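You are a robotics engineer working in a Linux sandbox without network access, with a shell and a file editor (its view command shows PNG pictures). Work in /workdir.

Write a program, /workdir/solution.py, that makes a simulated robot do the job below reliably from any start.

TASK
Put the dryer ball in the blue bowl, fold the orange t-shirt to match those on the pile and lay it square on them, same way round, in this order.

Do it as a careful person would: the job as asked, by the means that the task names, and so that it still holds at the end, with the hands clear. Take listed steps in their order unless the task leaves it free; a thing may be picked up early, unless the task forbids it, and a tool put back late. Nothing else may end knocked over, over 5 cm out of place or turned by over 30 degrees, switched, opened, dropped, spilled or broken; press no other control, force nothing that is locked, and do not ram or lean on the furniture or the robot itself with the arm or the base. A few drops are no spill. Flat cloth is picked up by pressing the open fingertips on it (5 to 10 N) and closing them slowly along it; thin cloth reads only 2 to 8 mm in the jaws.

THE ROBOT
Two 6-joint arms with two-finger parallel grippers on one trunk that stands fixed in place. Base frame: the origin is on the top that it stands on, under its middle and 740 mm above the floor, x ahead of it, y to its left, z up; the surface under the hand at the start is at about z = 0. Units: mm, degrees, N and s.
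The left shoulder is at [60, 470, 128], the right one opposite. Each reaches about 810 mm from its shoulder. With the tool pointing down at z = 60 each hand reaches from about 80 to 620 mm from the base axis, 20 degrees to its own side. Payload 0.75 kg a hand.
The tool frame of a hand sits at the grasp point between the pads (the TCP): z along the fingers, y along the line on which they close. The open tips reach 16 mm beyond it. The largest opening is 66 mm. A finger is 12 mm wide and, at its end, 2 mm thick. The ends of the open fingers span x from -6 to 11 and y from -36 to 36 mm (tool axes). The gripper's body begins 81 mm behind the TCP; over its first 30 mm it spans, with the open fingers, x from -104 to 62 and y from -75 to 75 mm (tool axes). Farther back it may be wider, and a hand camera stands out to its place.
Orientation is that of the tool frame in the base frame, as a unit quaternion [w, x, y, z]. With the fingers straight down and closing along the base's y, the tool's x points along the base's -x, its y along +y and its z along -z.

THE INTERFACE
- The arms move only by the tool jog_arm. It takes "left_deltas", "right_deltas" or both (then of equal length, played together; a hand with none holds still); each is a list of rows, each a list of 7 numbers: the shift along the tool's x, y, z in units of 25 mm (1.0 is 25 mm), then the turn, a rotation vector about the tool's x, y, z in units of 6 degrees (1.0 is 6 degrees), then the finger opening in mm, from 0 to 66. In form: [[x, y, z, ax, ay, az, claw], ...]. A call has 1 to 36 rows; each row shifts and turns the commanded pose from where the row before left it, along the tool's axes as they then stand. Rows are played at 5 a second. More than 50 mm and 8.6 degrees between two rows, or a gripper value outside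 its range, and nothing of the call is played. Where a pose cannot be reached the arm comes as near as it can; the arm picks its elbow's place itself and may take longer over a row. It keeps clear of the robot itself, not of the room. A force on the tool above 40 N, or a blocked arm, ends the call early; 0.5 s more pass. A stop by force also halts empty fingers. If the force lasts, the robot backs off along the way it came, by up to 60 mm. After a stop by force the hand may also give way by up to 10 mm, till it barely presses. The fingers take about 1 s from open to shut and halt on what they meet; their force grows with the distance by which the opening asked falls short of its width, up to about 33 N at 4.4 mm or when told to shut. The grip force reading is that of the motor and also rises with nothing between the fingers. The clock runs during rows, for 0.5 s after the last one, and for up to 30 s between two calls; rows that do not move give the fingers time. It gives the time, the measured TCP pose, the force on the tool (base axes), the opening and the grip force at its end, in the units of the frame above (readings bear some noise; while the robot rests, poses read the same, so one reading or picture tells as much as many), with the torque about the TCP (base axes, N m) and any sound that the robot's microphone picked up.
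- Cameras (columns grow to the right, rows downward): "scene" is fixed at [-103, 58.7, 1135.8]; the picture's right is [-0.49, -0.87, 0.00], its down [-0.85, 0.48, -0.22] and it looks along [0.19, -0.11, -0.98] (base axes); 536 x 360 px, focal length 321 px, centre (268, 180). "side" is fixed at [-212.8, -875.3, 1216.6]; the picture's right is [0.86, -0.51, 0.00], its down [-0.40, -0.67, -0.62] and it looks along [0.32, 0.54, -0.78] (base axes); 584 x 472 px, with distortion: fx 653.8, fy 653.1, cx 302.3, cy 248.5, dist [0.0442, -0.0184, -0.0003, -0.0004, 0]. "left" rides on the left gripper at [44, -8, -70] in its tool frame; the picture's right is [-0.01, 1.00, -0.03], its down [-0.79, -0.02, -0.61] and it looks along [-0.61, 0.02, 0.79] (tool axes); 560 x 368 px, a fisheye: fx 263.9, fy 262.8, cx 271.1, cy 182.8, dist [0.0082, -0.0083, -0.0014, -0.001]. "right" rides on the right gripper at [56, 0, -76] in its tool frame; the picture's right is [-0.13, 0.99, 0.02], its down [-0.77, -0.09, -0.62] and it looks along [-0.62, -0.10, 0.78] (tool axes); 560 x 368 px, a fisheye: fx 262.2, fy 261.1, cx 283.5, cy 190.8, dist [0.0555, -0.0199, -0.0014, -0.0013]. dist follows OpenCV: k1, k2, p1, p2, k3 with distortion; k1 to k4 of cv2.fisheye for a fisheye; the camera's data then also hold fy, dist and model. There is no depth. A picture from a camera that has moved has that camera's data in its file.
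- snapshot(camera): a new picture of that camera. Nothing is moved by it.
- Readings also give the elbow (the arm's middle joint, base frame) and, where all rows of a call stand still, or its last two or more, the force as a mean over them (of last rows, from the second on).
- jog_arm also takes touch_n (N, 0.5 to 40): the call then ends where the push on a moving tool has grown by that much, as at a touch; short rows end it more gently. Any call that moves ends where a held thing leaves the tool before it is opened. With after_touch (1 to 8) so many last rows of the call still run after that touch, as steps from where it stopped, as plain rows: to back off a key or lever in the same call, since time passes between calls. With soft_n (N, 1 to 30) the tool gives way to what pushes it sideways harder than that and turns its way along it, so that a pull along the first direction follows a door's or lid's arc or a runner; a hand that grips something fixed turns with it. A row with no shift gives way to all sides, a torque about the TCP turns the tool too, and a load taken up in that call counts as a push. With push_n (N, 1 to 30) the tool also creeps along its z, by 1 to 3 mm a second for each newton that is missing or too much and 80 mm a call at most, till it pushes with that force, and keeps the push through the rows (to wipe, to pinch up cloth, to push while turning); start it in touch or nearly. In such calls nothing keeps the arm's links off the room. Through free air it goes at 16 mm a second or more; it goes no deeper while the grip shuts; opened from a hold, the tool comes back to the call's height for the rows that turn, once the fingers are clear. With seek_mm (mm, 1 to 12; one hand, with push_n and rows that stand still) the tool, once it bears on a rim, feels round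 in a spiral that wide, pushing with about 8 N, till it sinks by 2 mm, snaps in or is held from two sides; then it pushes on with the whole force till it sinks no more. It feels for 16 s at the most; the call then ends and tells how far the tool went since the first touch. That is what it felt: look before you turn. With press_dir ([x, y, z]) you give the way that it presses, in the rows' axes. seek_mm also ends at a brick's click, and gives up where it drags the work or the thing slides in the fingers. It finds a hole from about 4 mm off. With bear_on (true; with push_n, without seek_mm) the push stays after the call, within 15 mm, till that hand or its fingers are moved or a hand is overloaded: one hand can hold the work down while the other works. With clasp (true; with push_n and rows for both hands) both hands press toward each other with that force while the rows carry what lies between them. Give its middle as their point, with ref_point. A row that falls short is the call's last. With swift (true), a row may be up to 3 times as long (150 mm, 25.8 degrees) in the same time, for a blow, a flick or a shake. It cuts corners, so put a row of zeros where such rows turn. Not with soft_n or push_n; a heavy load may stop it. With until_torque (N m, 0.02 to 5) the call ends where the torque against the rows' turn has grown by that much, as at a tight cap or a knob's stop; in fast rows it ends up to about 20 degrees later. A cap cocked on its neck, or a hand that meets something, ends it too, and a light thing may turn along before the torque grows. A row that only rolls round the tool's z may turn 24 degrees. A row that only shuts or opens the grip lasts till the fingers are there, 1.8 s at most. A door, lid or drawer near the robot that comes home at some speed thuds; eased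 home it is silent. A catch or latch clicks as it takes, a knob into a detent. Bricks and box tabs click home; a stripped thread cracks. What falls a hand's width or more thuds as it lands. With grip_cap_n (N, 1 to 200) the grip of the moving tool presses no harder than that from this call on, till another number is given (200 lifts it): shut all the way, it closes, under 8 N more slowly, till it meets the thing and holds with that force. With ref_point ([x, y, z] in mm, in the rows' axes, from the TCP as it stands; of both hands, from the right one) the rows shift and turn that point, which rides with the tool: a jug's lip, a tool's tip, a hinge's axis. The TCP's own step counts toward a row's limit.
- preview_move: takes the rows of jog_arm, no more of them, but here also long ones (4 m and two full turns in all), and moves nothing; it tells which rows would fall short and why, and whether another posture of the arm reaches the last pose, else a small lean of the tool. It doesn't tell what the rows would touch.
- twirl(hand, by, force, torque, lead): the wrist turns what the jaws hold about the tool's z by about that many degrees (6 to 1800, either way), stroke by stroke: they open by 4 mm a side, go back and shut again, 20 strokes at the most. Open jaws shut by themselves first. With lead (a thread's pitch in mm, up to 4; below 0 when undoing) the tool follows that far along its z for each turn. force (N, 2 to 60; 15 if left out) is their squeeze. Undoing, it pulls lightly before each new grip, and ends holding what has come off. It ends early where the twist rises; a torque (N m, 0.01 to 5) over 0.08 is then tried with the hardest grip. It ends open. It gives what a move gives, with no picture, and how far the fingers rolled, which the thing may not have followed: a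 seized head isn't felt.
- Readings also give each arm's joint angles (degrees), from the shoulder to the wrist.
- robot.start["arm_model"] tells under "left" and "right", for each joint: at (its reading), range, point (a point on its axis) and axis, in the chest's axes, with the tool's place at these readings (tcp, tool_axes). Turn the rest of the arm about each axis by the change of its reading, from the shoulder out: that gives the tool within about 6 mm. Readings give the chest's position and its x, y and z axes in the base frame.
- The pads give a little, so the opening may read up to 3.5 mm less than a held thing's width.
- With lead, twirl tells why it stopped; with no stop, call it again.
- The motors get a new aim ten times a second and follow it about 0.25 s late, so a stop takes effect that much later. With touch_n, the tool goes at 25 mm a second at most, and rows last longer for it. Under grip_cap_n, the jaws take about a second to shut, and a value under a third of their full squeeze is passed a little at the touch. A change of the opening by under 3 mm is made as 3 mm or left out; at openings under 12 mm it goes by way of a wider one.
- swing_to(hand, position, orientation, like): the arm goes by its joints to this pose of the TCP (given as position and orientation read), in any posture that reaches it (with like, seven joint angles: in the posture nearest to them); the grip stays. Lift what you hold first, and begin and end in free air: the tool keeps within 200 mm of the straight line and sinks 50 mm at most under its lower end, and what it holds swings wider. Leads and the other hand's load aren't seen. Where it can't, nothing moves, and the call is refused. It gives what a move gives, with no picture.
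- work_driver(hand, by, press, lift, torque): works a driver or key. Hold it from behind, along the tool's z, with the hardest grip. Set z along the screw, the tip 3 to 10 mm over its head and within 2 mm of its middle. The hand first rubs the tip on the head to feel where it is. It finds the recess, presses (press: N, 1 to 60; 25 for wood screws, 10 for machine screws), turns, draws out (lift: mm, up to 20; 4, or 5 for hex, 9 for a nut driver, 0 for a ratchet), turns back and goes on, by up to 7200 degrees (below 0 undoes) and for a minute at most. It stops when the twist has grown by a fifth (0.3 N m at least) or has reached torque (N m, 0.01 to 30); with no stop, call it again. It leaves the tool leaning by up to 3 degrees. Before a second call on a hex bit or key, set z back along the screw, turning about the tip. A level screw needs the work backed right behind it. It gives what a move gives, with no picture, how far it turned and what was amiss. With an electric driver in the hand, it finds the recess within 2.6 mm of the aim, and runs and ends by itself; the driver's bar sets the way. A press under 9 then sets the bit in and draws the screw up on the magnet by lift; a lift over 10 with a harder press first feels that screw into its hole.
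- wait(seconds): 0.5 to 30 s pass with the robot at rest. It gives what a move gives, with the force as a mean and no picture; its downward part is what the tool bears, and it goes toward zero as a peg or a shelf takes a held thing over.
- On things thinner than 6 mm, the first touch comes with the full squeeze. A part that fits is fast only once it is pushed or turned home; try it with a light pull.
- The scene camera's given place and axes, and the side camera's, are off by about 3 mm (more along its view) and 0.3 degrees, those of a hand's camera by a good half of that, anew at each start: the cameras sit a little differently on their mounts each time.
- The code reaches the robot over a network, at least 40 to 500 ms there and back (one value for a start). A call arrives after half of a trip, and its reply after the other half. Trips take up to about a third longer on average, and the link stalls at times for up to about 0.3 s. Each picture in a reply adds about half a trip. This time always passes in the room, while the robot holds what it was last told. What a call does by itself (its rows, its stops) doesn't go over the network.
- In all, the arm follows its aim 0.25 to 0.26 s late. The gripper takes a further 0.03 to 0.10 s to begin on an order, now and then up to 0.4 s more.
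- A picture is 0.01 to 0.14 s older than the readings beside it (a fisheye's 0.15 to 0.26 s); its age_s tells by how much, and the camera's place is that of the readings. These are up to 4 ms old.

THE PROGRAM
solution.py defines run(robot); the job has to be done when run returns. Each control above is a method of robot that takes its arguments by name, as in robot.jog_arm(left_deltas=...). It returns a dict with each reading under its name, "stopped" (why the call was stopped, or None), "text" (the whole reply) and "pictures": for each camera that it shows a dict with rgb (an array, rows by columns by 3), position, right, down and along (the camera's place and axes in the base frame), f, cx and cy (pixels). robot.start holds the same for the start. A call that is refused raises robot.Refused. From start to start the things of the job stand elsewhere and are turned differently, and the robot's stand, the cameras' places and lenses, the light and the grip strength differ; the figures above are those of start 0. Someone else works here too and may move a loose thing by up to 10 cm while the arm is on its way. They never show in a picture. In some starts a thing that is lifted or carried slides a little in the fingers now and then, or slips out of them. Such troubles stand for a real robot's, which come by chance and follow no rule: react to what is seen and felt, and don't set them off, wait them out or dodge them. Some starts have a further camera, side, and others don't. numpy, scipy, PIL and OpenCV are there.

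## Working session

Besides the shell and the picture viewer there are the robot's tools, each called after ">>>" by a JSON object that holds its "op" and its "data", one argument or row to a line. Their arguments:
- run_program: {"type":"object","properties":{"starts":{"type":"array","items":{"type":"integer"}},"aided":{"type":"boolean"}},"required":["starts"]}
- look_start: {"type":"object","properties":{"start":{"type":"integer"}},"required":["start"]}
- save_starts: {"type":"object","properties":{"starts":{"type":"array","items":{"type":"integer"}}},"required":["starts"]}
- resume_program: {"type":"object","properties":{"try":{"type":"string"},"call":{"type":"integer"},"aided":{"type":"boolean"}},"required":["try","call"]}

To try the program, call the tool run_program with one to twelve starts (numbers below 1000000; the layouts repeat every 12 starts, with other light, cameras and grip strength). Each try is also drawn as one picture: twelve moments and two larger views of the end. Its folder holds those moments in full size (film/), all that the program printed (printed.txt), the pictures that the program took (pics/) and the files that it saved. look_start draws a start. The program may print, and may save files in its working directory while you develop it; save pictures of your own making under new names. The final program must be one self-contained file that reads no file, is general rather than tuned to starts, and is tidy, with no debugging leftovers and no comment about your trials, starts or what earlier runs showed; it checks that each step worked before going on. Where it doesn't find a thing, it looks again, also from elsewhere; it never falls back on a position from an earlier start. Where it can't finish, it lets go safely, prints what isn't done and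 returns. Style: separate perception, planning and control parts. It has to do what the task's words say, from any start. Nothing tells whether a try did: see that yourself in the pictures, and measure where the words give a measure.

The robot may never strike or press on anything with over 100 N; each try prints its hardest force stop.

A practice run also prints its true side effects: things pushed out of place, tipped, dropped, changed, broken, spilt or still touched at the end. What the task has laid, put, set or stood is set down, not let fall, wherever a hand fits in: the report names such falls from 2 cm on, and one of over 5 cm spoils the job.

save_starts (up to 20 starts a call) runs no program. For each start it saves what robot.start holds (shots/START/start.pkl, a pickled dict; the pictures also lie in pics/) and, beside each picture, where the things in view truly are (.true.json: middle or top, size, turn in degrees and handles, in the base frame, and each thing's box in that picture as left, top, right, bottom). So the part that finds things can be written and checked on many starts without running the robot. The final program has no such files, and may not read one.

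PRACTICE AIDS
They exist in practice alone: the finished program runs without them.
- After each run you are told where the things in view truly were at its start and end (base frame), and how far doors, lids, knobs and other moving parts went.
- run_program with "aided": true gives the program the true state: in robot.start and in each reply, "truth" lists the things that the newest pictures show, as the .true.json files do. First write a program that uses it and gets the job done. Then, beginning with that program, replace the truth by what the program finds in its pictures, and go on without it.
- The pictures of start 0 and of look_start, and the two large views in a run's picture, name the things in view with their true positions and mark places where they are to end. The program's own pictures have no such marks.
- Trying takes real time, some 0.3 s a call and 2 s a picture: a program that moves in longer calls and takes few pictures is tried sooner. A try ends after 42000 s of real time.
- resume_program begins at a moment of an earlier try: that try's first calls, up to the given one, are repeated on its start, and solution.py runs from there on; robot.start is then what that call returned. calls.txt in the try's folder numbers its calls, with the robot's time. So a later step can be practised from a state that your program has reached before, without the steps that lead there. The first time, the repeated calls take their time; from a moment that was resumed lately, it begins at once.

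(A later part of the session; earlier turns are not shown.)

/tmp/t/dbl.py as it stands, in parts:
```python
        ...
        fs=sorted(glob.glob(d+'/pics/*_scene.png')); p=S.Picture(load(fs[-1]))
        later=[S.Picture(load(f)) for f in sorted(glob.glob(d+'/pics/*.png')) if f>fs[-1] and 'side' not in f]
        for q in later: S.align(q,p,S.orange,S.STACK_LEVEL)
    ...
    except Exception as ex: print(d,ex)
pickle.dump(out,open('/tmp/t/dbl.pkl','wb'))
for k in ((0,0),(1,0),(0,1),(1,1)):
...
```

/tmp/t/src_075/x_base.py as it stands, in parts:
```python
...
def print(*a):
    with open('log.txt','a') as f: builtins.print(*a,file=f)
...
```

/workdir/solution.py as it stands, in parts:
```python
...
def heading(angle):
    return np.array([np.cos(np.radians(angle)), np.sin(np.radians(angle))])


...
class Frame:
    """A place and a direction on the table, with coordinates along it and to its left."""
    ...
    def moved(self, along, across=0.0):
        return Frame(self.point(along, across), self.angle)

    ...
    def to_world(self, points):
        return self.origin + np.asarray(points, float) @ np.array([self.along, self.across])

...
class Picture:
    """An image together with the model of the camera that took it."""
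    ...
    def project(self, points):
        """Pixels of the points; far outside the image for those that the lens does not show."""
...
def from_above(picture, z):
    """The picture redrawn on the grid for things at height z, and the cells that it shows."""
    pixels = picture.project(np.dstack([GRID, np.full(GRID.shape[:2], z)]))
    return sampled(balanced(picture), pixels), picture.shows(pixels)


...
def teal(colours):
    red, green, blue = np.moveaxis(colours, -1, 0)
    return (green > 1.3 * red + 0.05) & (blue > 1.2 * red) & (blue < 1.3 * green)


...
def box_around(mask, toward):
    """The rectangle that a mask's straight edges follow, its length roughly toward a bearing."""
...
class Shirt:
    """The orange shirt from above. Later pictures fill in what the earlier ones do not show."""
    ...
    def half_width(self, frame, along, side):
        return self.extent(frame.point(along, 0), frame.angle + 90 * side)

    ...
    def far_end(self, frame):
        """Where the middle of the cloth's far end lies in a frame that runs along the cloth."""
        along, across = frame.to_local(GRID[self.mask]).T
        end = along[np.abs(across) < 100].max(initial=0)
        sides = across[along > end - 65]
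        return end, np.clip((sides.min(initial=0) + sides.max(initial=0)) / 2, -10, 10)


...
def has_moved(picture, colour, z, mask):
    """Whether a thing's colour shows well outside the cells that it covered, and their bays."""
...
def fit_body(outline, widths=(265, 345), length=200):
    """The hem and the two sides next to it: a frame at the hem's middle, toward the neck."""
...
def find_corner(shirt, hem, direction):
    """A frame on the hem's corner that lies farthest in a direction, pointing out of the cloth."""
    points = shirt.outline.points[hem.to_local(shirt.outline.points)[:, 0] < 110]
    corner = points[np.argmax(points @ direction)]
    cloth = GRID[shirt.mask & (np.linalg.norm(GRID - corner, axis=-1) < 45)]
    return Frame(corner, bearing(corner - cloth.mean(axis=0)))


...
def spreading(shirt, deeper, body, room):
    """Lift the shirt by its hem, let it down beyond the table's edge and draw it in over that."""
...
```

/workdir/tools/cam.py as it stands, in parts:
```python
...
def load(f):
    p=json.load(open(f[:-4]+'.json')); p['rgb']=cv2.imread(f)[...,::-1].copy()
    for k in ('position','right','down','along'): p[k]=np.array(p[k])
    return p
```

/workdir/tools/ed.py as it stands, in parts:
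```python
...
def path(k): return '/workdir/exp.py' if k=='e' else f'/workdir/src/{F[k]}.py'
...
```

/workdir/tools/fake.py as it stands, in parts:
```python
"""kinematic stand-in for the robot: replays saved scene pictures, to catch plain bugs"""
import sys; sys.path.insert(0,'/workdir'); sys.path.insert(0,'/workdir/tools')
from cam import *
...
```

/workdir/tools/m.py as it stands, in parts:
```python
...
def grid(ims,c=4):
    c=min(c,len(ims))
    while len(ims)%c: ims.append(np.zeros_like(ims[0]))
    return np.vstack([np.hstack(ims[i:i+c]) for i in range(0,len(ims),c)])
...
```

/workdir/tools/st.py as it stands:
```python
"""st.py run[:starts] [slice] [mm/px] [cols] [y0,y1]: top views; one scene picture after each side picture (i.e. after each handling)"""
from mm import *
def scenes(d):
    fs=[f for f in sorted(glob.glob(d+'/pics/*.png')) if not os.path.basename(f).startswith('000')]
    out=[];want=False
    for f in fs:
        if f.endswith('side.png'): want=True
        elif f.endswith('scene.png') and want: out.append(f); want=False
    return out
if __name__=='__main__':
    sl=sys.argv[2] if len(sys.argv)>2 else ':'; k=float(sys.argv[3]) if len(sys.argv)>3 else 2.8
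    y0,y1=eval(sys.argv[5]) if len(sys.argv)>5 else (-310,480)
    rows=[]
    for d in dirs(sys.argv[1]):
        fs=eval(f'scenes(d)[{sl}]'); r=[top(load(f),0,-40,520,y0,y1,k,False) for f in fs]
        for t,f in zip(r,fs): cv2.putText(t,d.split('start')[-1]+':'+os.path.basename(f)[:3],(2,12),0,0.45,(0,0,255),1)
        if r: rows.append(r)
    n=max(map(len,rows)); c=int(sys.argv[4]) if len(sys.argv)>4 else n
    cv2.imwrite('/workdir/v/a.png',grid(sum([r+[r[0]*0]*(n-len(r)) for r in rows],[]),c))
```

View /workdir/v/a.png

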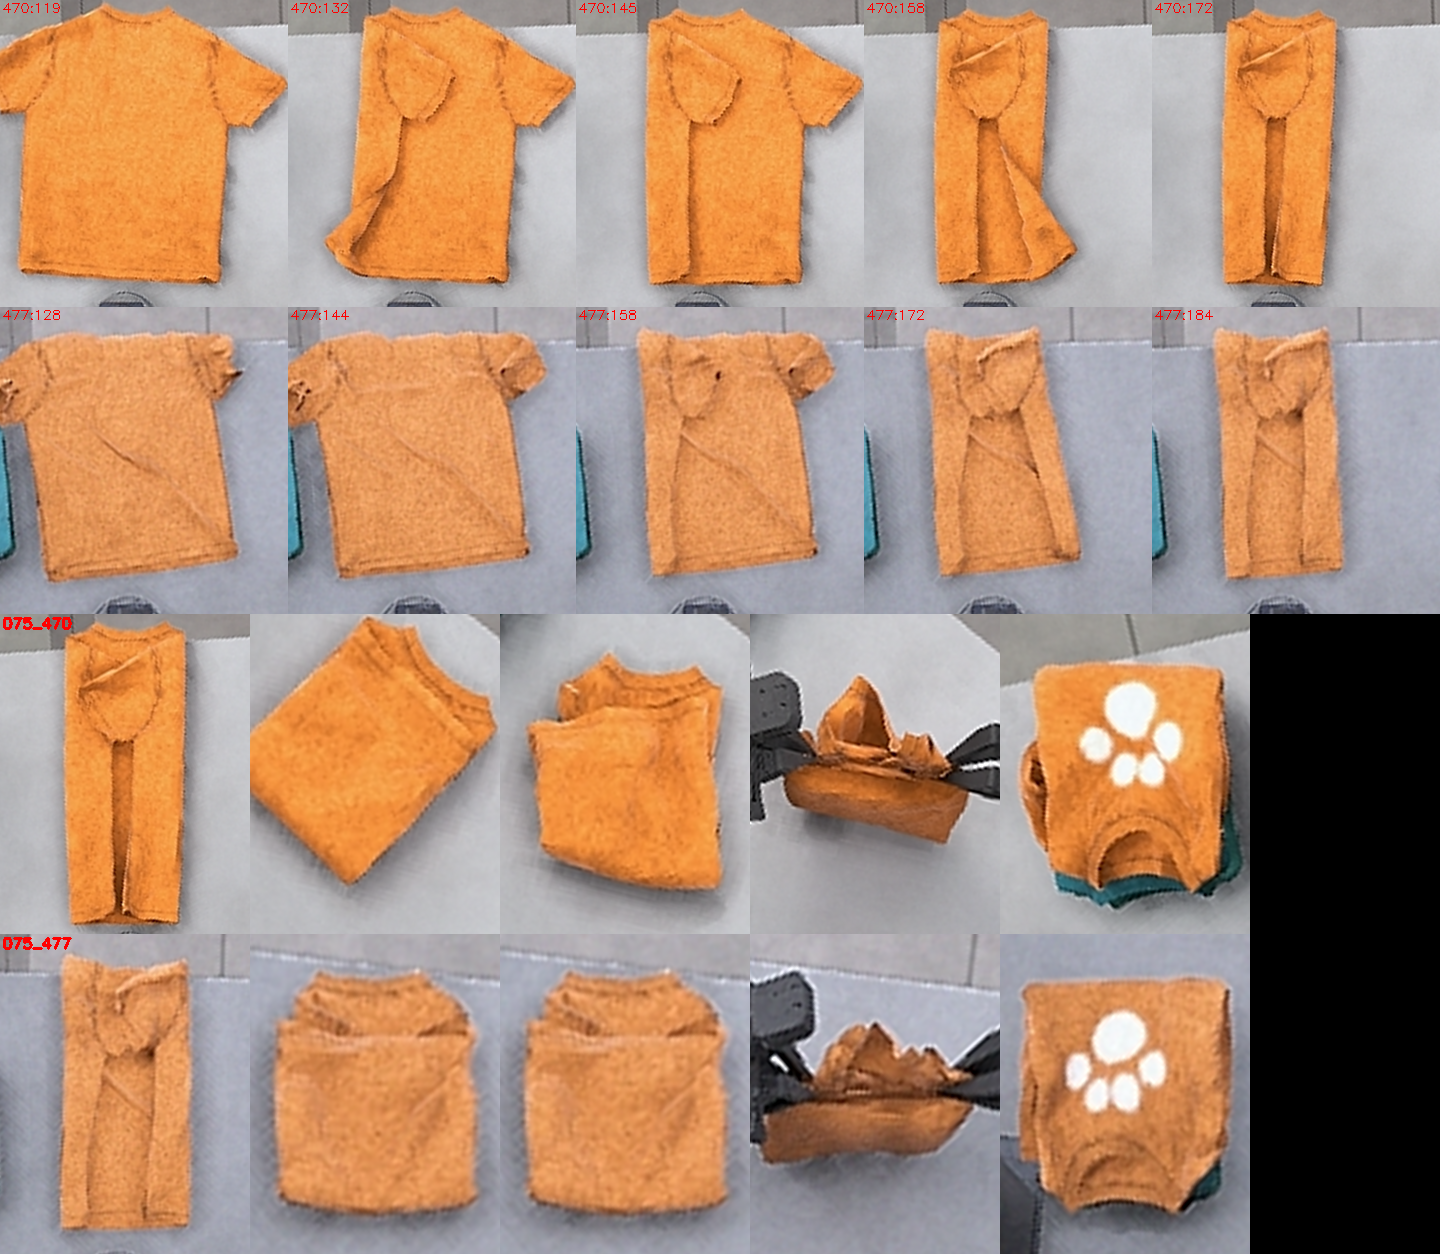

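```bash
cd /workdir/tools; rm -f ../v/a.png; python - <<'E'
import sys; sys.path[:0]=['/workdir','/workdir/tools']
from st import *
import solution as S
d='/workdir/runs/075_start470/pics/'
ims=[]
for n in (210,211,213,221,227,247,249,259):
    t=top(load(d+f'{n}_scene.png'),14,60,500,-220,330,1.55,False); cv2.putText(t,str(n),(2,12),0,0.45,(0,0,255),1); ims.append(t)
cv2.imwrite('/workdir/v/a.png',grid(ims,4))
P=lambda n:S.Picture(load(d+f'{n}_scene.png'))
pile=S.teal(S.from_above(P(210),S.PILE_TOP)[0]); b=S.box_around(S.Shirt([P(211)],14).mask,0)
print(b.length,b.width,S.Shirt([P(221)],14).far_end(b.frame),b.length/2-12,S.has_moved(P(221),S.teal,S.PILE_TOP,pile))
E
sed -n '183,206p' ../runs/075_start470/calls.txt | cut -c1-200; ls ../runs/075_start470 ../runs/075_start470/film
```

```text
231.8713230279739 181.48971812622554 (np.float64(66.29219698225157), np.float64(10.0)) 103.93566151398694 False
183 327.9 s jog_arm
184 332.5 s jog_arm
185 332.8 s snapshot
186 333.7 s snapshot
187 334.2 s snapshot
188 338.3 s jog_arm
189 338.6 s snapshot
190 339.1 s snapshot
191 339.6 s snapshot
192 341.7 s jog_arm
193 342.7 s jog_arm
194 344.1 s jog_arm
195 346.3 s jog_arm
196 349.6 s jog_arm
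197 349.9 s snapshot
198 352.2 s jog_arm
199 356.1 s jog_arm
200 358.5 s jog_arm
201 360.1 s jog_arm
202 364.3 s jog_arm
203 364.6 s snapshot
204 365.2 s snapshot
205 366.8 s snapshot
206 371.2 s jog_arm
../runs/075_start470:
calls.txt
film
film.png
pics
printed.txt
solution.py

../runs/075_start470/film:
00_0s.png
01_49s.png
02_111s.png
03_197s.png
04_229s.png
05_269s.png
06_333s.png
07_350s.png
08_387s.png
09_401s.png
10_463s.png
11_489s.png
```

View /workdir/v/a.png

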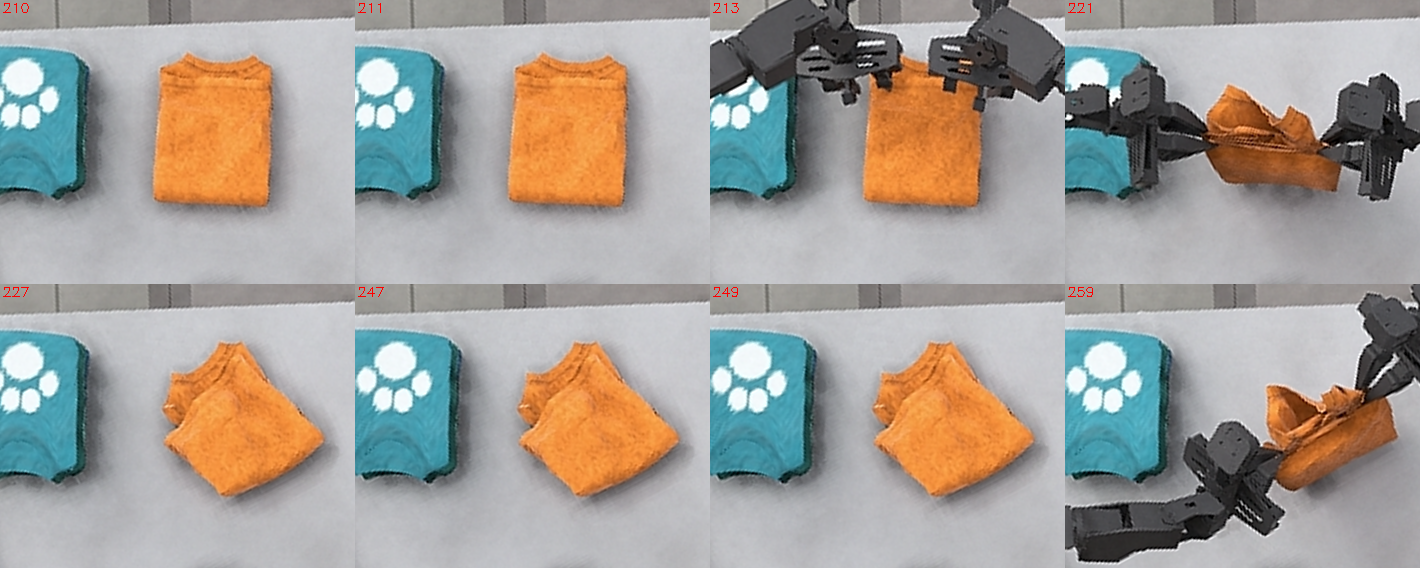

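```bash
cd /workdir/tools; cp /tmp/t/dbl.pkl /tmp/t/dbl0.pkl; python /tmp/t/dbl.py 075 >/dev/null; cat > /tmp/t/cnt.py <<'E'
import sys; sys.path[:0]=['/workdir','/workdir/tools','/tmp/t']
from st import *
import pickle, collections
A=pickle.load(open('/tmp/t/dbl0.pkl','rb'))+pickle.load(open('/tmp/t/dbl.pkl','rb')); pickle.dump(A,open('/tmp/t/dblA.pkl','wb'))
G=collections.defaultdict(list)
for o in A:
    fs=sorted(glob.glob('/workdir/runs/'+o[0]+'/pics/*.png')); k=''.join({'scene':'s','left':'L','right':'R','side':''}[f.split('_')[-1][:-4]] for f in fs[fs.index(o[8]):])
    k=k[:k.index('sLRsLR')].replace('LR','').replace('s','')
    G[k].append(f"{o[0].replace('_start',':')}[{o[1]:.0f},{o[2]:.0f}]W{o[5]:.0f}")
for k,v in G.items(): print(k,len(v),' '.join(v) if k!='LLRR' else sorted(x[-3:] for x in v))
E
python /tmp/t/cnt.py
```

```text
LLRR 83 ['168', '170', '173', '174', '176', '176', '176', '177', '177', '177', '177', '177', '177', '177', '178', '178', '180', '181', '181', '181', '181', '182', '182', '182', '182', '183', '183', '183', '184', '184', '184', '184', '184', '184', '185', '185', '185', '186', '186', '186', '186', '186', '186', '186', '187', '187', '188', '188', '188', '188', '188', '188', '188', '189', '189', '189', '189', '189', '190', '190', '190', '190', '191', '191', '191', '192', '192', '193', '194', '195', '195', '196', '196', '196', '197', '198', '198', '198', '201', '203', '204', '213', '216']
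LLLLRRLRRRRRRRRRRR 1 057:375[32,87]W186
RRRLRRLRRRRRRRRRRR 1 060:396[80,33]W196
LLR 4 060:400[81,41]W196 061:344[23,18]W204 065:840117[73,96]W190 074:460[17,15]W218
LLLLLLLLLLRLLRLLLL 2 060:402[18,31]W219 061:402[17,76]W189
RRRLRRLRRRRRRRRRRL 1 065:480078[80,70]W191
LRR 1 075:477[8,29]W212
```

```bash
cd /workdir/tools; cat > /tmp/t/strp.py <<'E'
import sys; sys.path[:0]=['/workdir','/workdir/tools','/tmp/t']
from st import *
import solution as S, pickle
P=lambda f:S.Picture(load(f)); R=[]
for o in pickle.load(open('/tmp/t/dblA.pkl','rb')):
    try:
        fs=sorted(glob.glob('/workdir/runs/'+o[0]+'/pics/*.png')); k=[f.split('_')[-1][:-4] for f in fs]
        j=min(j for j in range(fs.index(o[8]),len(fs)) if k[j:j+6]==['scene','left','right','scene','left','right'])
        if k[j-1]!='scene': continue
        sh=S.Shirt([P(fs[j-1])],6); b=S.box_around(sh.mask,0); F=b.frame.moved(-b.length/2)
        w=[sh.half_width(F,a,1)+sh.half_width(F,a,-1) for a in (25,120,220,320)]
        n=min(n for n in range(j+6,len(fs)) if k[n]=='scene'); pa=S.Shirt([P(fs[n])],14); pb=S.box_around(pa.mask,0)
        R.append((o[0],o[1],o[2],*w,pb.length,pb.width,pa.area/pb.length/pb.width*100,o[4],o[5],o[6]*100))
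    except Exception as e: print(o[0],e)
pickle.dump(R,open('/tmp/t/strp.pkl','wb'))
M=np.array([r[1:] for r in R]); np.set_printoptions(precision=2,suppress=True,linewidth=200)
print('slL slR w25 w120 w220 w320 pL pW pfill L W fill'); print('corr W',np.corrcoef(M.T)[10])
for name,g in (('R flat',M[M[:,1]>55]),('R doubled',M[M[:,1]<=55])): print(name,len(g),g.mean(0).round(),g.std(0).round(1))
for r in sorted(R,key=lambda r:-r[11])[:16]: print(r[0],np.int_(r[1:]))
E
python /tmp/t/strp.py
```

```text
slL slR w25 w120 w220 w320 pL pW pfill L W fill
corr W [-0.01 -0.18  0.26  0.43  0.62  0.44 -0.02  0.71 -0.47 -0.07  1.   -0.59]
R flat 42 [ 57.  87. 157. 165. 170. 173. 235. 177.  94. 231. 187.  91.] [29.   8.3  5.   4.5  5.1  6.2  2.4  5.8  0.8  4.5  7.3  1.6]
R doubled 46 [ 51.  33. 154. 162. 169. 172. 237. 178.  93. 230. 189.  90.] [25.4 11.1 12.   8.5  6.2  6.3  7.9  8.1  1.3  8.2 11.   1.9]
074_start460 [ 17  14 173 175 171 163 240 184  92 234 217  83]
075_start470 [ 77  91 159 169 175 177 231 181  93 231 216  84]
060_start392 [ 80  13 141 153 173 182 238 192  91 232 212  89]
075_start477 [  8  29 190 191 187 187 241 203  90 233 212  89]
061_start344 [ 23  18 187 183 179 173 237 193  91 224 204  90]
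062_start423 [ 75  32 159 167 173 173 240 184  93 233 204  87]
062_start428 [ 71  30 155 153 171 173 245 189  90 230 202  90]
074_start457 [ 43  29 145 164 169 171 243 179  92 240 201  88]
061_start419 [ 68  34 123 153 176 185 240 184  91 241 198  89]
074_start456 [ 36  29 155 156 166 174 234 181  92 221 198  89]
061_start408 [ 28  40 126 157 172 182 234 189  92 223 197  90]
065_start720104 [ 27  28 145 163 174 175 238 175  94 235 196  88]
074_start461 [ 24  89 156 169 169 175 239 176  94 233 196  90]
065_start60026 [ 87  91 149 165 173 183 236 185  92 234 195  89]
075_start478 [ 77  13 153 169 177 181 235 183  91 223 195  90]
060_start400 [ 80  41 183 181 175 169 236 189  91 227 195  88]
```

```bash
cd /workdir/tools; rm -f ../v/a.png; cat > /tmp/t/rdg.py <<'E'
import sys; sys.path[:0]=['/workdir','/workdir/tools','/tmp/t']
from st import *
import solution as S, pickle
from scipy import ndimage
P=lambda f:S.Picture(load(f))
def ridge(q,b,side):
    u,v=np.meshgrid(np.arange(0,200.),np.arange(0,200.),indexing='ij')
    px=q.project(np.dstack([b.frame.to_world(np.dstack([u,side*(b.width/2-v)])),np.full(u.shape,4)])).astype(np.float32)
    g=np.log(cv2.remap(q.rgb,px[...,0],px[...,1],cv2.INTER_CUBIC).mean(axis=2).clip(5,None))
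    gu,gv=(ndimage.gaussian_filter(g,2.5,order=o) for o in ((1,0),(0,1))); best=(0,0,0)
    for a in range(20,66,3):
        d=S.heading(a); n=S.heading(a+90); gn=gu*n[0]+gv*n[1]
        for off in range(-20,21,2):
            p=np.outer(np.arange(60,140,2),d)+off*n
            if p.min()<14: continue
            best=max(best,(abs(ndimage.map_coordinates(gn,p.T,order=1).mean())*1000,a,off))
    return best
if __name__=='__main__':
    T={r[0]:r for r in pickle.load(open('/tmp/t/strp.pkl','rb'))}; R=[]
    for o in pickle.load(open('/tmp/t/dblA.pkl','rb')):
        if o[0] not in T: continue
        q=P(o[8]); b=S.fit_body(S.Shirt([q]).outline); R.append((*ridge(q,b,-1),ridge(q,b,1)[0],o[2],T[o[0]][3],T[o[0]][11],o[0]))
    R.sort(); pickle.dump(R,open('/tmp/t/rdg.pkl','wb'))
    M=np.array([r[:-1] for r in R]); np.set_printoptions(linewidth=220)
    for g in np.array_split(M,4): print('ridge',g[:,0].min().round(),g[:,0].max().round(),'angle',np.median(g[:,1]),'off',np.median(g[:,2]),'left',np.median(g[:,3]).round(),'dbl',(g[:,4]<55).sum(),'\n  w25',np.sort(np.int_(g[:,5])),'\n  W  ',np.sort(np.int_(g[:,6])))
E
python /tmp/t/rdg.py
```

```text
ridge 4.0 9.0 angle 44.0 off -8.0 left 5.0 dbl 7 
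  w25 [144 151 153 155 155 155 156 157 157 157 157 157 159 159 159 159 160 161 161 161 163 164] 
  W   [176 176 176 180 182 182 183 184 185 185 186 186 187 188 188 189 191 191 193 194 202 216]
ridge 9.0 13.0 angle 44.0 off -18.0 left 6.0 dbl 10 
  w25 [123 148 149 150 151 151 153 153 153 153 153 154 155 155 155 155 157 158 159 162 162 165] 
  W   [172 175 176 177 177 179 181 181 181 182 184 185 186 186 186 186 188 189 195 195 198 204]
ridge 14.0 22.0 angle 41.0 off -12.0 left 7.0 dbl 15 
  w25 [141 144 145 146 147 147 149 151 152 153 155 155 155 155 156 159 161 163 165 173 183 190] 
  W   [167 176 176 177 181 183 183 184 184 187 188 188 189 190 191 195 195 196 198 212 212 217]
ridge 23.0 84.0 angle 44.0 off -16.0 left 6.0 dbl 14 
  w25 [126 145 145 146 147 149 149 151 152 153 153 153 155 155 157 159 161 163 164 166 167 187] 
  W   [170 173 177 178 181 182 184 185 186 187 188 188 189 189 189 189 191 195 196 197 201 204]
```

```bash
cd /workdir/tools; rm -f ../v/a.png; cat > /tmp/t/rdv.py <<'E'
import sys; sys.path[:0]=['/workdir','/workdir/tools','/tmp/t']
from st import *
import solution as S, pickle
P=lambda f:S.Picture(load(f))
A={o[0]:o for o in pickle.load(open('/tmp/t/dblA.pkl','rb'))}; R=pickle.load(open('/tmp/t/rdg.pkl','rb')); ims=[]
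for r in R[1:7]+R[-9:-3]:
    o=A[r[-1]]; fs=sorted(glob.glob('/workdir/runs/'+o[0]+'/pics/*.png')); k=[f.split('_')[-1][:-4] for f in fs]; i=fs.index(o[7])
    j=max(j for j in range(i) if k[j:j+3]==['scene','left','right']); j=max(n for n in range(j) if k[n]=='scene')
    a=top(load(fs[j]),0,60,500,-260,260,1.5,False); b=top(load(o[7]),0,60,500,-260,260,1.5,False)
    im=cv2.resize(np.hstack([a,b]),None,fx=0.74,fy=0.74,interpolation=cv2.INTER_AREA); cv2.putText(im,f'{o[0][9:]} ridge {r[0]:.0f}',(2,12),0,0.45,(0,0,255),1); ims.append(im)
cv2.imwrite('/workdir/v/a.png',grid(ims,3))
E
python /tmp/t/rdv.py
```

```text
(no output)
```

View /workdir/v/a.png

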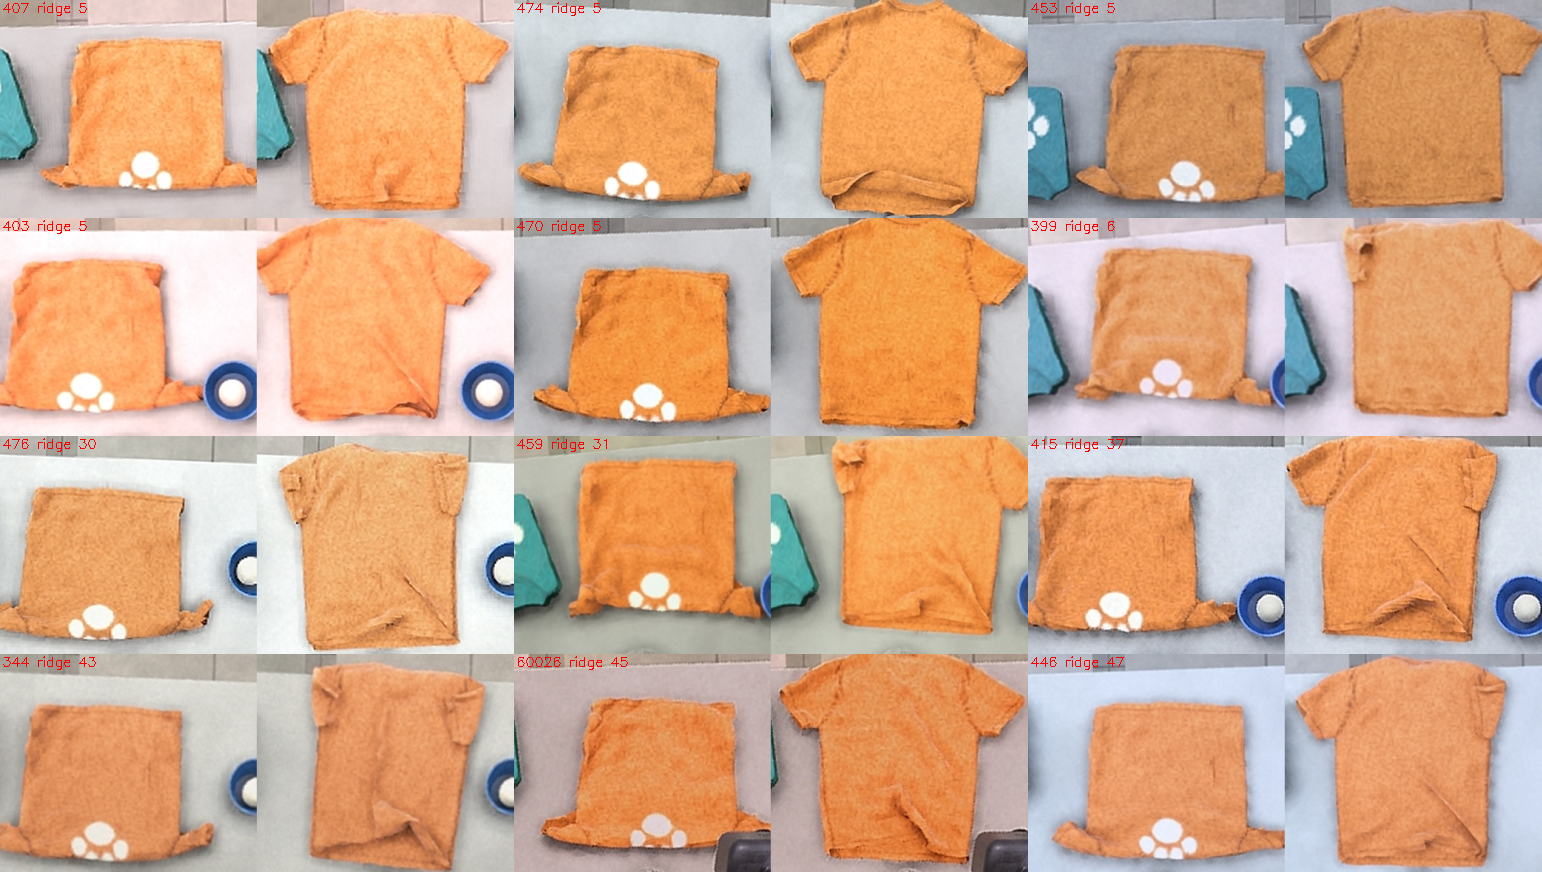

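```bash
cd /workdir/tools; cat > /tmp/t/slk.py <<'E'
import sys; sys.path[:0]=['/workdir','/workdir/tools','/tmp/t']
from st import *
import solution as S, pickle
from rdg import ridge
P=lambda f:S.Picture(load(f)); R=[]
for o in pickle.load(open(sys.argv[1],'rb')):
    try:
        fs=sorted(glob.glob('/workdir/runs/'+o[0]+'/pics/*.png')); k=[f.split('_')[-1][:-4] for f in fs]; i=fs.index(o[7])
        j=max(j for j in range(i) if k[j:j+3]==['scene','left','right']); j=max(n for n in range(j) if k[n]=='scene')
        a=S.Shirt([P(fs[j])]); hem=S.fit_body(a.outline).frame
        c=[S.find_corner(a,hem,s*hem.across-hem.along).origin for s in (1,-1)]
        sh=S.Shirt([P(o[7])]); b=S.fit_body(sh.outline); w=lambda x:np.mean([sh.half_width(b.frame,x+d,1)+sh.half_width(b.frame,x+d,-1) for d in (-6,0,6)])
        if len(sh.cut_off)>40: continue
        q=P(o[8]); rd=ridge(q,S.fit_body(S.Shirt([q]).outline),-1)[0]
        R.append((w(215)-w(25),w(215)-np.linalg.norm(c[0]-c[1]),rd,o[1]<55,o[2]<55,w(215),w(25),np.linalg.norm(c[0]-c[1]),b.frame.angle))
    except Exception as e: print(o[0],e)
M=np.array(sorted(R),float); np.set_printoptions(precision=2,suppress=True,linewidth=200); np.save('/tmp/t/slk.npy',M)
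print('slack_after slack_before ridge dblL dblR chest hem corners angle')
for g in np.array_split(M,int(sys.argv[2])): print(len(g),g.mean(0),'median ridge',np.median(g[:,2]).round())
print(M.std(0)); print(np.corrcoef(M.T))
E
python /tmp/t/slk.py /tmp/t/dblA.pkl 5; for r in 020 025 030 035 040 043 047 050 055; do f=$(ls -d ../runs/${r}_* | head -1); echo $r $(grep -A22 "^def spreading" $f/solution.py | grep "half" | tr -s ' '); done
```

```text
slack_after slack_before ridge dblL dblR chest hem corners angle
18 [  3.89  20.56  12.02   0.67   0.72 315.74 311.85 295.18  -0.61] median ridge 10.0
18 [  9.19  25.96  18.53   0.5    0.61 318.   308.81 292.04  -0.67] median ridge 18.0
18 [ 12.06  27.29  16.42   0.28   0.5  319.31 307.26 292.03  -1.5 ] median ridge 12.0
17 [ 15.16  25.24  23.01   0.53   0.65 316.55 301.39 291.31  -2.53] median ridge 18.0
17 [ 22.76  34.38  15.5    0.41   0.12 318.59 295.82 284.2   -0.47] median ridge 14.0
[ 6.7   8.78 12.95  0.5   0.5   5.64  8.    7.3   2.76]
[[ 1.    0.5   0.09 -0.19 -0.37  0.17 -0.72 -0.47 -0.06]
 [ 0.5   1.   -0.28 -0.38 -0.74  0.56 -0.02 -0.77 -0.11]
 [ 0.09 -0.28  1.    0.14  0.26 -0.33 -0.31  0.07 -0.06]
 [-0.19 -0.38  0.14  1.    0.14 -0.4  -0.13  0.15 -0.05]
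 [-0.37 -0.74  0.26  0.14  1.   -0.36  0.06  0.61  0.11]
 [ 0.17  0.56 -0.33 -0.4  -0.36  1.    0.56  0.1   0.04]
 [-0.72 -0.02 -0.31 -0.13  0.06  0.56  1.    0.46  0.08]
 [-0.47 -0.77  0.07  0.15  0.61  0.1   0.46  1.    0.17]
 [-0.06 -0.11 -0.06 -0.05  0.11  0.04  0.08  0.17  1.  ]]
020 half, brink = np.linalg.norm(spots[0] - spots[1]) / 2, -room.overhang(place.origin) paths[hand] += [Waypoint(place.point(along, half __pycache__ cam.py crop.py ed.py end.py ev fake.py fin.py fitarm.py fx.py gr hf.py hg.py lg lint.py m.py mm.py pg.py po.py pr rr.py sd.py seq.py st.py st2.py sum tr.py SIDE[hand], z), tool(inward, 10, inward))
025 half, brink = np.linalg.norm(spots[0] - spots[1]) / 2, -room.overhang(place.origin) paths[hand] += [Waypoint(place.point(along, half __pycache__ cam.py crop.py ed.py end.py ev fake.py fin.py fitarm.py fx.py gr hf.py hg.py lg lint.py m.py mm.py pg.py po.py pr rr.py sd.py seq.py st.py st2.py sum tr.py SIDE[hand], z), tool(inward, 10, inward))
030 half = np.linalg.norm(grips["left"][-1].tip - grips["right"][-1].tip) / 2 + V['t1'] paths[hand] += [Waypoint(place.point(along, half __pycache__ cam.py crop.py ed.py end.py ev fake.py fin.py fitarm.py fx.py gr hf.py hg.py lg lint.py m.py mm.py pg.py po.py pr rr.py sd.py seq.py st.py st2.py sum tr.py SIDE[hand], z), rolled(hand, place.angle, roll, lean), speed=V['draw'] if z < 60 else 220)
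035 half = np.linalg.norm(grips["left"][-1].tip - grips["right"][-1].tip) / 2 paths[hand] += [Waypoint(place.point(along, half __pycache__ cam.py crop.py ed.py end.py ev fake.py fin.py fitarm.py fx.py gr hf.py hg.py lg lint.py m.py mm.py pg.py po.py pr rr.py sd.py seq.py st.py st2.py sum tr.py SIDE[hand], z), swung(lean, place.angle) __pycache__ cam.py crop.py ed.py end.py ev fake.py fin.py fitarm.py fx.py gr hf.py hg.py lg lint.py m.py mm.py pg.py po.py pr rr.py sd.py seq.py st.py st2.py sum tr.py tool(inward, 18, inward))
040
043 half = np.linalg.norm(grips["left"][-1].tip - grips["right"][-1].tip) / 2 paths[hand] += [Waypoint(place.point(along, half __pycache__ cam.py crop.py ed.py end.py ev fake.py fin.py fitarm.py fx.py gr hf.py hg.py lg lint.py m.py mm.py pg.py po.py pr rr.py sd.py seq.py st.py st2.py sum tr.py SIDE[hand], z),
047 half = np.linalg.norm(grips["left"][-1].tip - grips["right"][-1].tip) / 2 paths[hand] += [Waypoint(place.point(along, half __pycache__ cam.py crop.py ed.py end.py ev fake.py fin.py fitarm.py fx.py gr hf.py hg.py lg lint.py m.py mm.py pg.py po.py pr rr.py sd.py seq.py st.py st2.py sum tr.py SIDE[hand], z),
050 half = np.linalg.norm(grips["left"][-1].tip - grips["right"][-1].tip) / 2 paths[hand] += [Waypoint(place.point(along, half __pycache__ cam.py crop.py ed.py end.py ev fake.py fin.py fitarm.py fx.py gr hf.py hg.py lg lint.py m.py mm.py pg.py po.py pr rr.py sd.py seq.py st.py st2.py sum tr.py SIDE[hand], z),
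055 half = np.linalg.norm(grips["left"][-1].tip - grips["right"][-1].tip) / 2 paths[hand] += [Waypoint(place.point(along, half __pycache__ cam.py crop.py ed.py end.py ev fake.py fin.py fitarm.py fx.py gr hf.py hg.py lg lint.py m.py mm.py pg.py po.py pr rr.py sd.py seq.py st.py st2.py sum tr.py SIDE[hand], z),ls: cannot access '../runs/040_*': No such file or directory
grep: /solution.py: No such file or directory
```

```bash
cd /workdir/tools; python - <<'E'
import numpy as np,pickle,collections
M=np.load('/tmp/t/slk.npy'); M=M[np.argsort(M[:,7])]
print(' '.join(f"{m[7]:.0f}{'L' if m[3] else ''}{'R' if m[4] else ''}" for m in M))
G=collections.defaultdict(list)
for o in pickle.load(open('/tmp/t/dblA.pkl','rb')): G[int(o[0].split('start')[1])%12].append(('L' if o[1]<55 else '-')+('R' if o[2]<55 else '-'))
for k in sorted(G): print(k,' '.join(G[k]))
E
rm -f ../v/a.png; cat > /tmp/t/pre.py <<'E'
import sys; sys.path[:0]=['/workdir','/workdir/tools','/tmp/t']
from st import *
import solution as S, pickle
A=pickle.load(open('/tmp/t/dblA.pkl','rb'))[-48:]; ims=[]
for o in [o for o in A if o[2]>70][:15]+[o for o in A if o[2]<55][:15]:
    fs=sorted(glob.glob('/workdir/runs/'+o[0]+'/pics/*.png')); k=[f.split('_')[-1][:-4] for f in fs]; i=fs.index(o[7])
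    j=max(j for j in range(i) if k[j:j+3]==['scene','left','right']); j=max(n for n in range(j) if k[n]=='scene')
    im=top(load(fs[j]),0,90,490,-280,280,1.9,False); cv2.putText(im,f"{o[0][9:]} {'L' if o[1]<55 else '-'}{'R' if o[2]<55 else '-'}",(110,100),0,0.5,(0,0,0),2); ims.append(im)
cv2.imwrite('/workdir/v/a.png',grid(ims,5))
E
python /tmp/t/pre.py
```

```text
272L 273L 275 275L 276L 277 279 279 281 281 282 282L 283 284 285L 285 285 285L 286 286L 287L 287 287L 287L 287LR 287 289 289 289 289R 289L 290R 290 291R 291L 291LR 291 291R 291LR 291R 291LR 291LR 292R 292LR 292 292LR 293R 293 293LR 293L 293R 293R 293LR 293 293 293LR 294LR 294R 295R 295L 295R 295R 295R 295R 295LR 295LR 295 296LR 296R 297LR 297 297LR 297R 297R 297LR 297R 297LR 299R 301LR 301L 301R 301L 301LR 301LR 302LR 305LR 306LR 307LR
0 L- -R LR LR -- LR --
1 L- L- LR -R LR LR LR
2 -- -- -R -- -R -- -R --
3 L- L- -- -R L- -- L- LR
4 L- -R L- LR -- L- LR LR
5 -R -- -- LR LR -- L- -R
6 L- LR L- -- -- -- LR --
7 -R -- -R -- L- L- LR L-
8 LR -R LR -R LR LR -- LR
9 -- -R LR -- -- -R LR
10 -R -R -R LR -- -R L- -R
11 LR -- -R -R LR L- L- --
```

View /workdir/v/a.png

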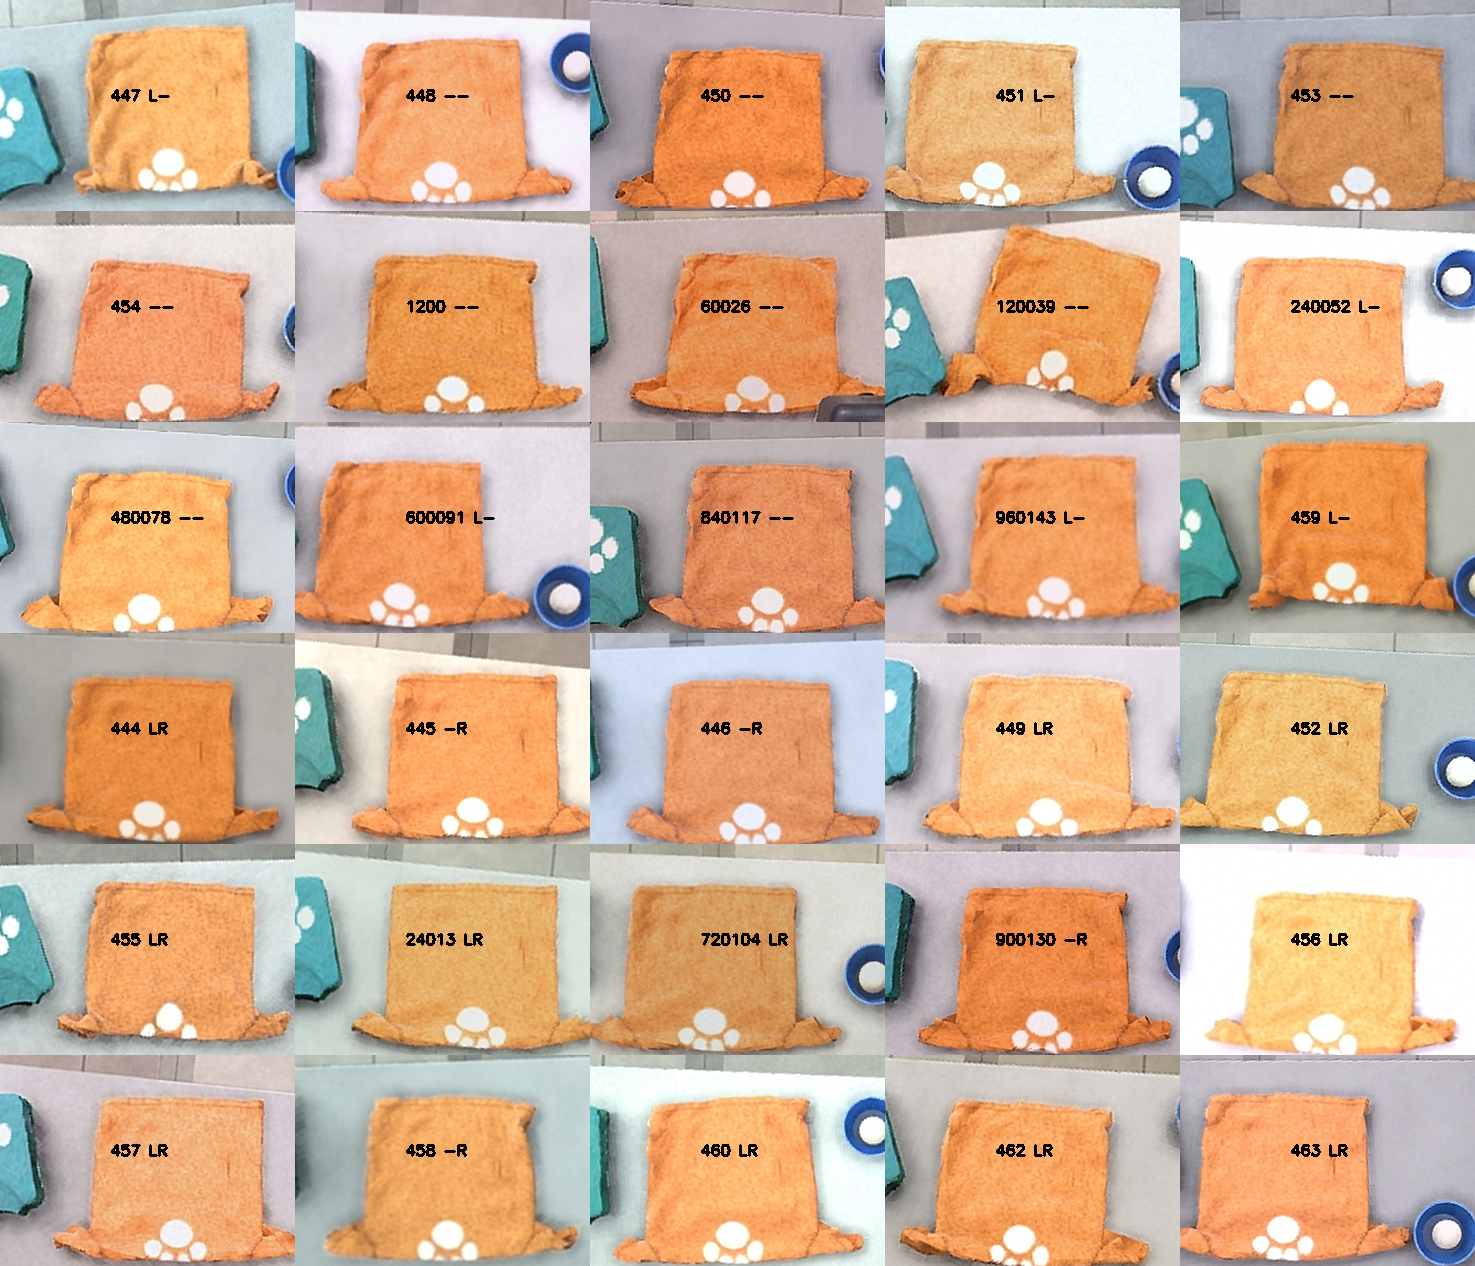

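```bash
cd /workdir/tools; cat > /tmp/t/hlf.py <<'E'
import sys; sys.path[:0]=['/workdir','/workdir/tools','/tmp/t']
from st import *
import solution as S, pickle
P=lambda f:S.Picture(load(f)); R=[]
class Rm:
    folding_place=lambda s:S.Frame((80,0),0); overhang=lambda s,p:-380
T={r[0]:r for r in pickle.load(open('/tmp/t/strp.pkl','rb'))}; D={r[-1]:r[0] for r in pickle.load(open('/tmp/t/rdg.pkl','rb'))}
for o in pickle.load(open('/tmp/t/dblA.pkl','rb')):
    fs=sorted(glob.glob('/workdir/runs/'+o[0]+'/pics/*.png')); k=[f.split('_')[-1][:-4] for f in fs]; i=fs.index(o[7])
    j=max(j for j in range(i) if k[j:j+3]==['scene','left','right']); j=max(n for n in range(j) if k[n]=='scene')
    a=S.Shirt([P(fs[j])]); b=S.fit_body(a.outline); g=S.spreading(a,0,b,Rm()).grips
    half=np.linalg.norm(g['left'][-1].tip-g['right'][-1].tip)/2
    R.append((half,b.width,half/b.width*1000,o[1]<55,o[2]<55,o[5],D.get(o[0],np.nan)))
M=np.array(R,float); print(M.mean(0),M.std(0))
for c in (0,2):
    M=M[np.argsort(M[:,c])]; print(' '.join(f"{m[c]:.0f}{'R' if m[4] else ''}" for m in M))
for g in np.array_split(M,6): print(np.nanmean(g,0).round(2),'Wsd',g[:,5].std().round(1),np.sort(g[:,6]).round())
E
python /tmp/t/hlf.py
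```

```text
[129.56162538 312.19870147 414.94289621   0.48387097   0.51612903
 188.13691741          nan] [3.56590628 3.77173681 7.80841353 0.49973979 0.49973979 9.82859356
        nan]
120 120 121 122 122 123 123 123 124 125 125 125 125 126 126 126 127 127 127 127 127 127 127 127 127R 127 128 128 128 128R 129 129R 129 129 129R 129 129R 129 129 129R 129R 129R 130R 130R 130R 130R 130 130R 130R 130 130R 130 130R 131 131R 131R 131R 131 131 131R 131R 131R 131R 131 131R 131R 131R 131R 132R 132R 132 132R 132R 132R 132 132R 132R 132R 133R 133R 133R 133R 133R 134R 134 134R 135 135R 135R 135R 136R 137R 137R
389 392 397 398 400 401 402 404 404R 406 406 407 408 408R 408 409 409 409 410 411R 412R 412 412 412 412 412 412 413 413R 413 413R 413 413R 414 414R 414R 414R 414R 414R 414 414R 414 414 414R 415R 415R 415R 415R 415 416 416 416R 416R 416R 417R 417 417 417R 417 417R 417 418 418 418R 418R 419R 419 419 419R 419R 420R 420R 420R 420R 421R 421R 421R 421 422R 423R 423R 424R 424R 424R 425R 426 427 427 428R 428R 430R 431R 432R
[1.2406e+02 3.0832e+02 4.0238e+02 4.4000e-01 1.2000e-01 1.8546e+02
 1.5340e+01] Wsd 7.0 [ 5.  5.  6.  7. 10. 10. 11. 11. 12. 14. 14. 15. 21. 29. 29. 45.]
[1.2799e+02 3.1084e+02 4.1175e+02 3.8000e-01 2.5000e-01 1.9047e+02
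 1.5940e+01] Wsd 9.5 [ 5.  6.  6.  6.  7.  7.  9. 10. 16. 18. 18. 24. 26. 27. 28. 43.]
[129.71 313.15 414.22   0.5    0.75 188.03  20.07] Wsd 9.7 [ 7.  9.  9. 10. 10. 11. 13. 16. 16. 18. 19. 22. 23. 37. 47. 54.]
[1.3001e+02 3.1199e+02 4.1669e+02 4.7000e-01 4.0000e-01 1.9072e+02
 1.6300e+01] Wsd 11.8 [ 5.  6.  6.  9. 10. 12. 18. 19. 20. 28. 49. nan nan nan nan]
[1.3171e+02 3.1393e+02 4.1955e+02 4.0000e-01 8.0000e-01 1.8922e+02
 1.8730e+01] Wsd 10.0 [ 7.  7.  8.  9. 10. 11. 13. 13. 14. 16. 17. 23. 29. 84. nan]
[134.35 315.25 426.17   0.73   0.8  184.95  15.81] Wsd 9.0 [ 4.  5.  7.  8. 10. 11. 14. 15. 15. 18. 23. 23. 25. 30. 31.]
```

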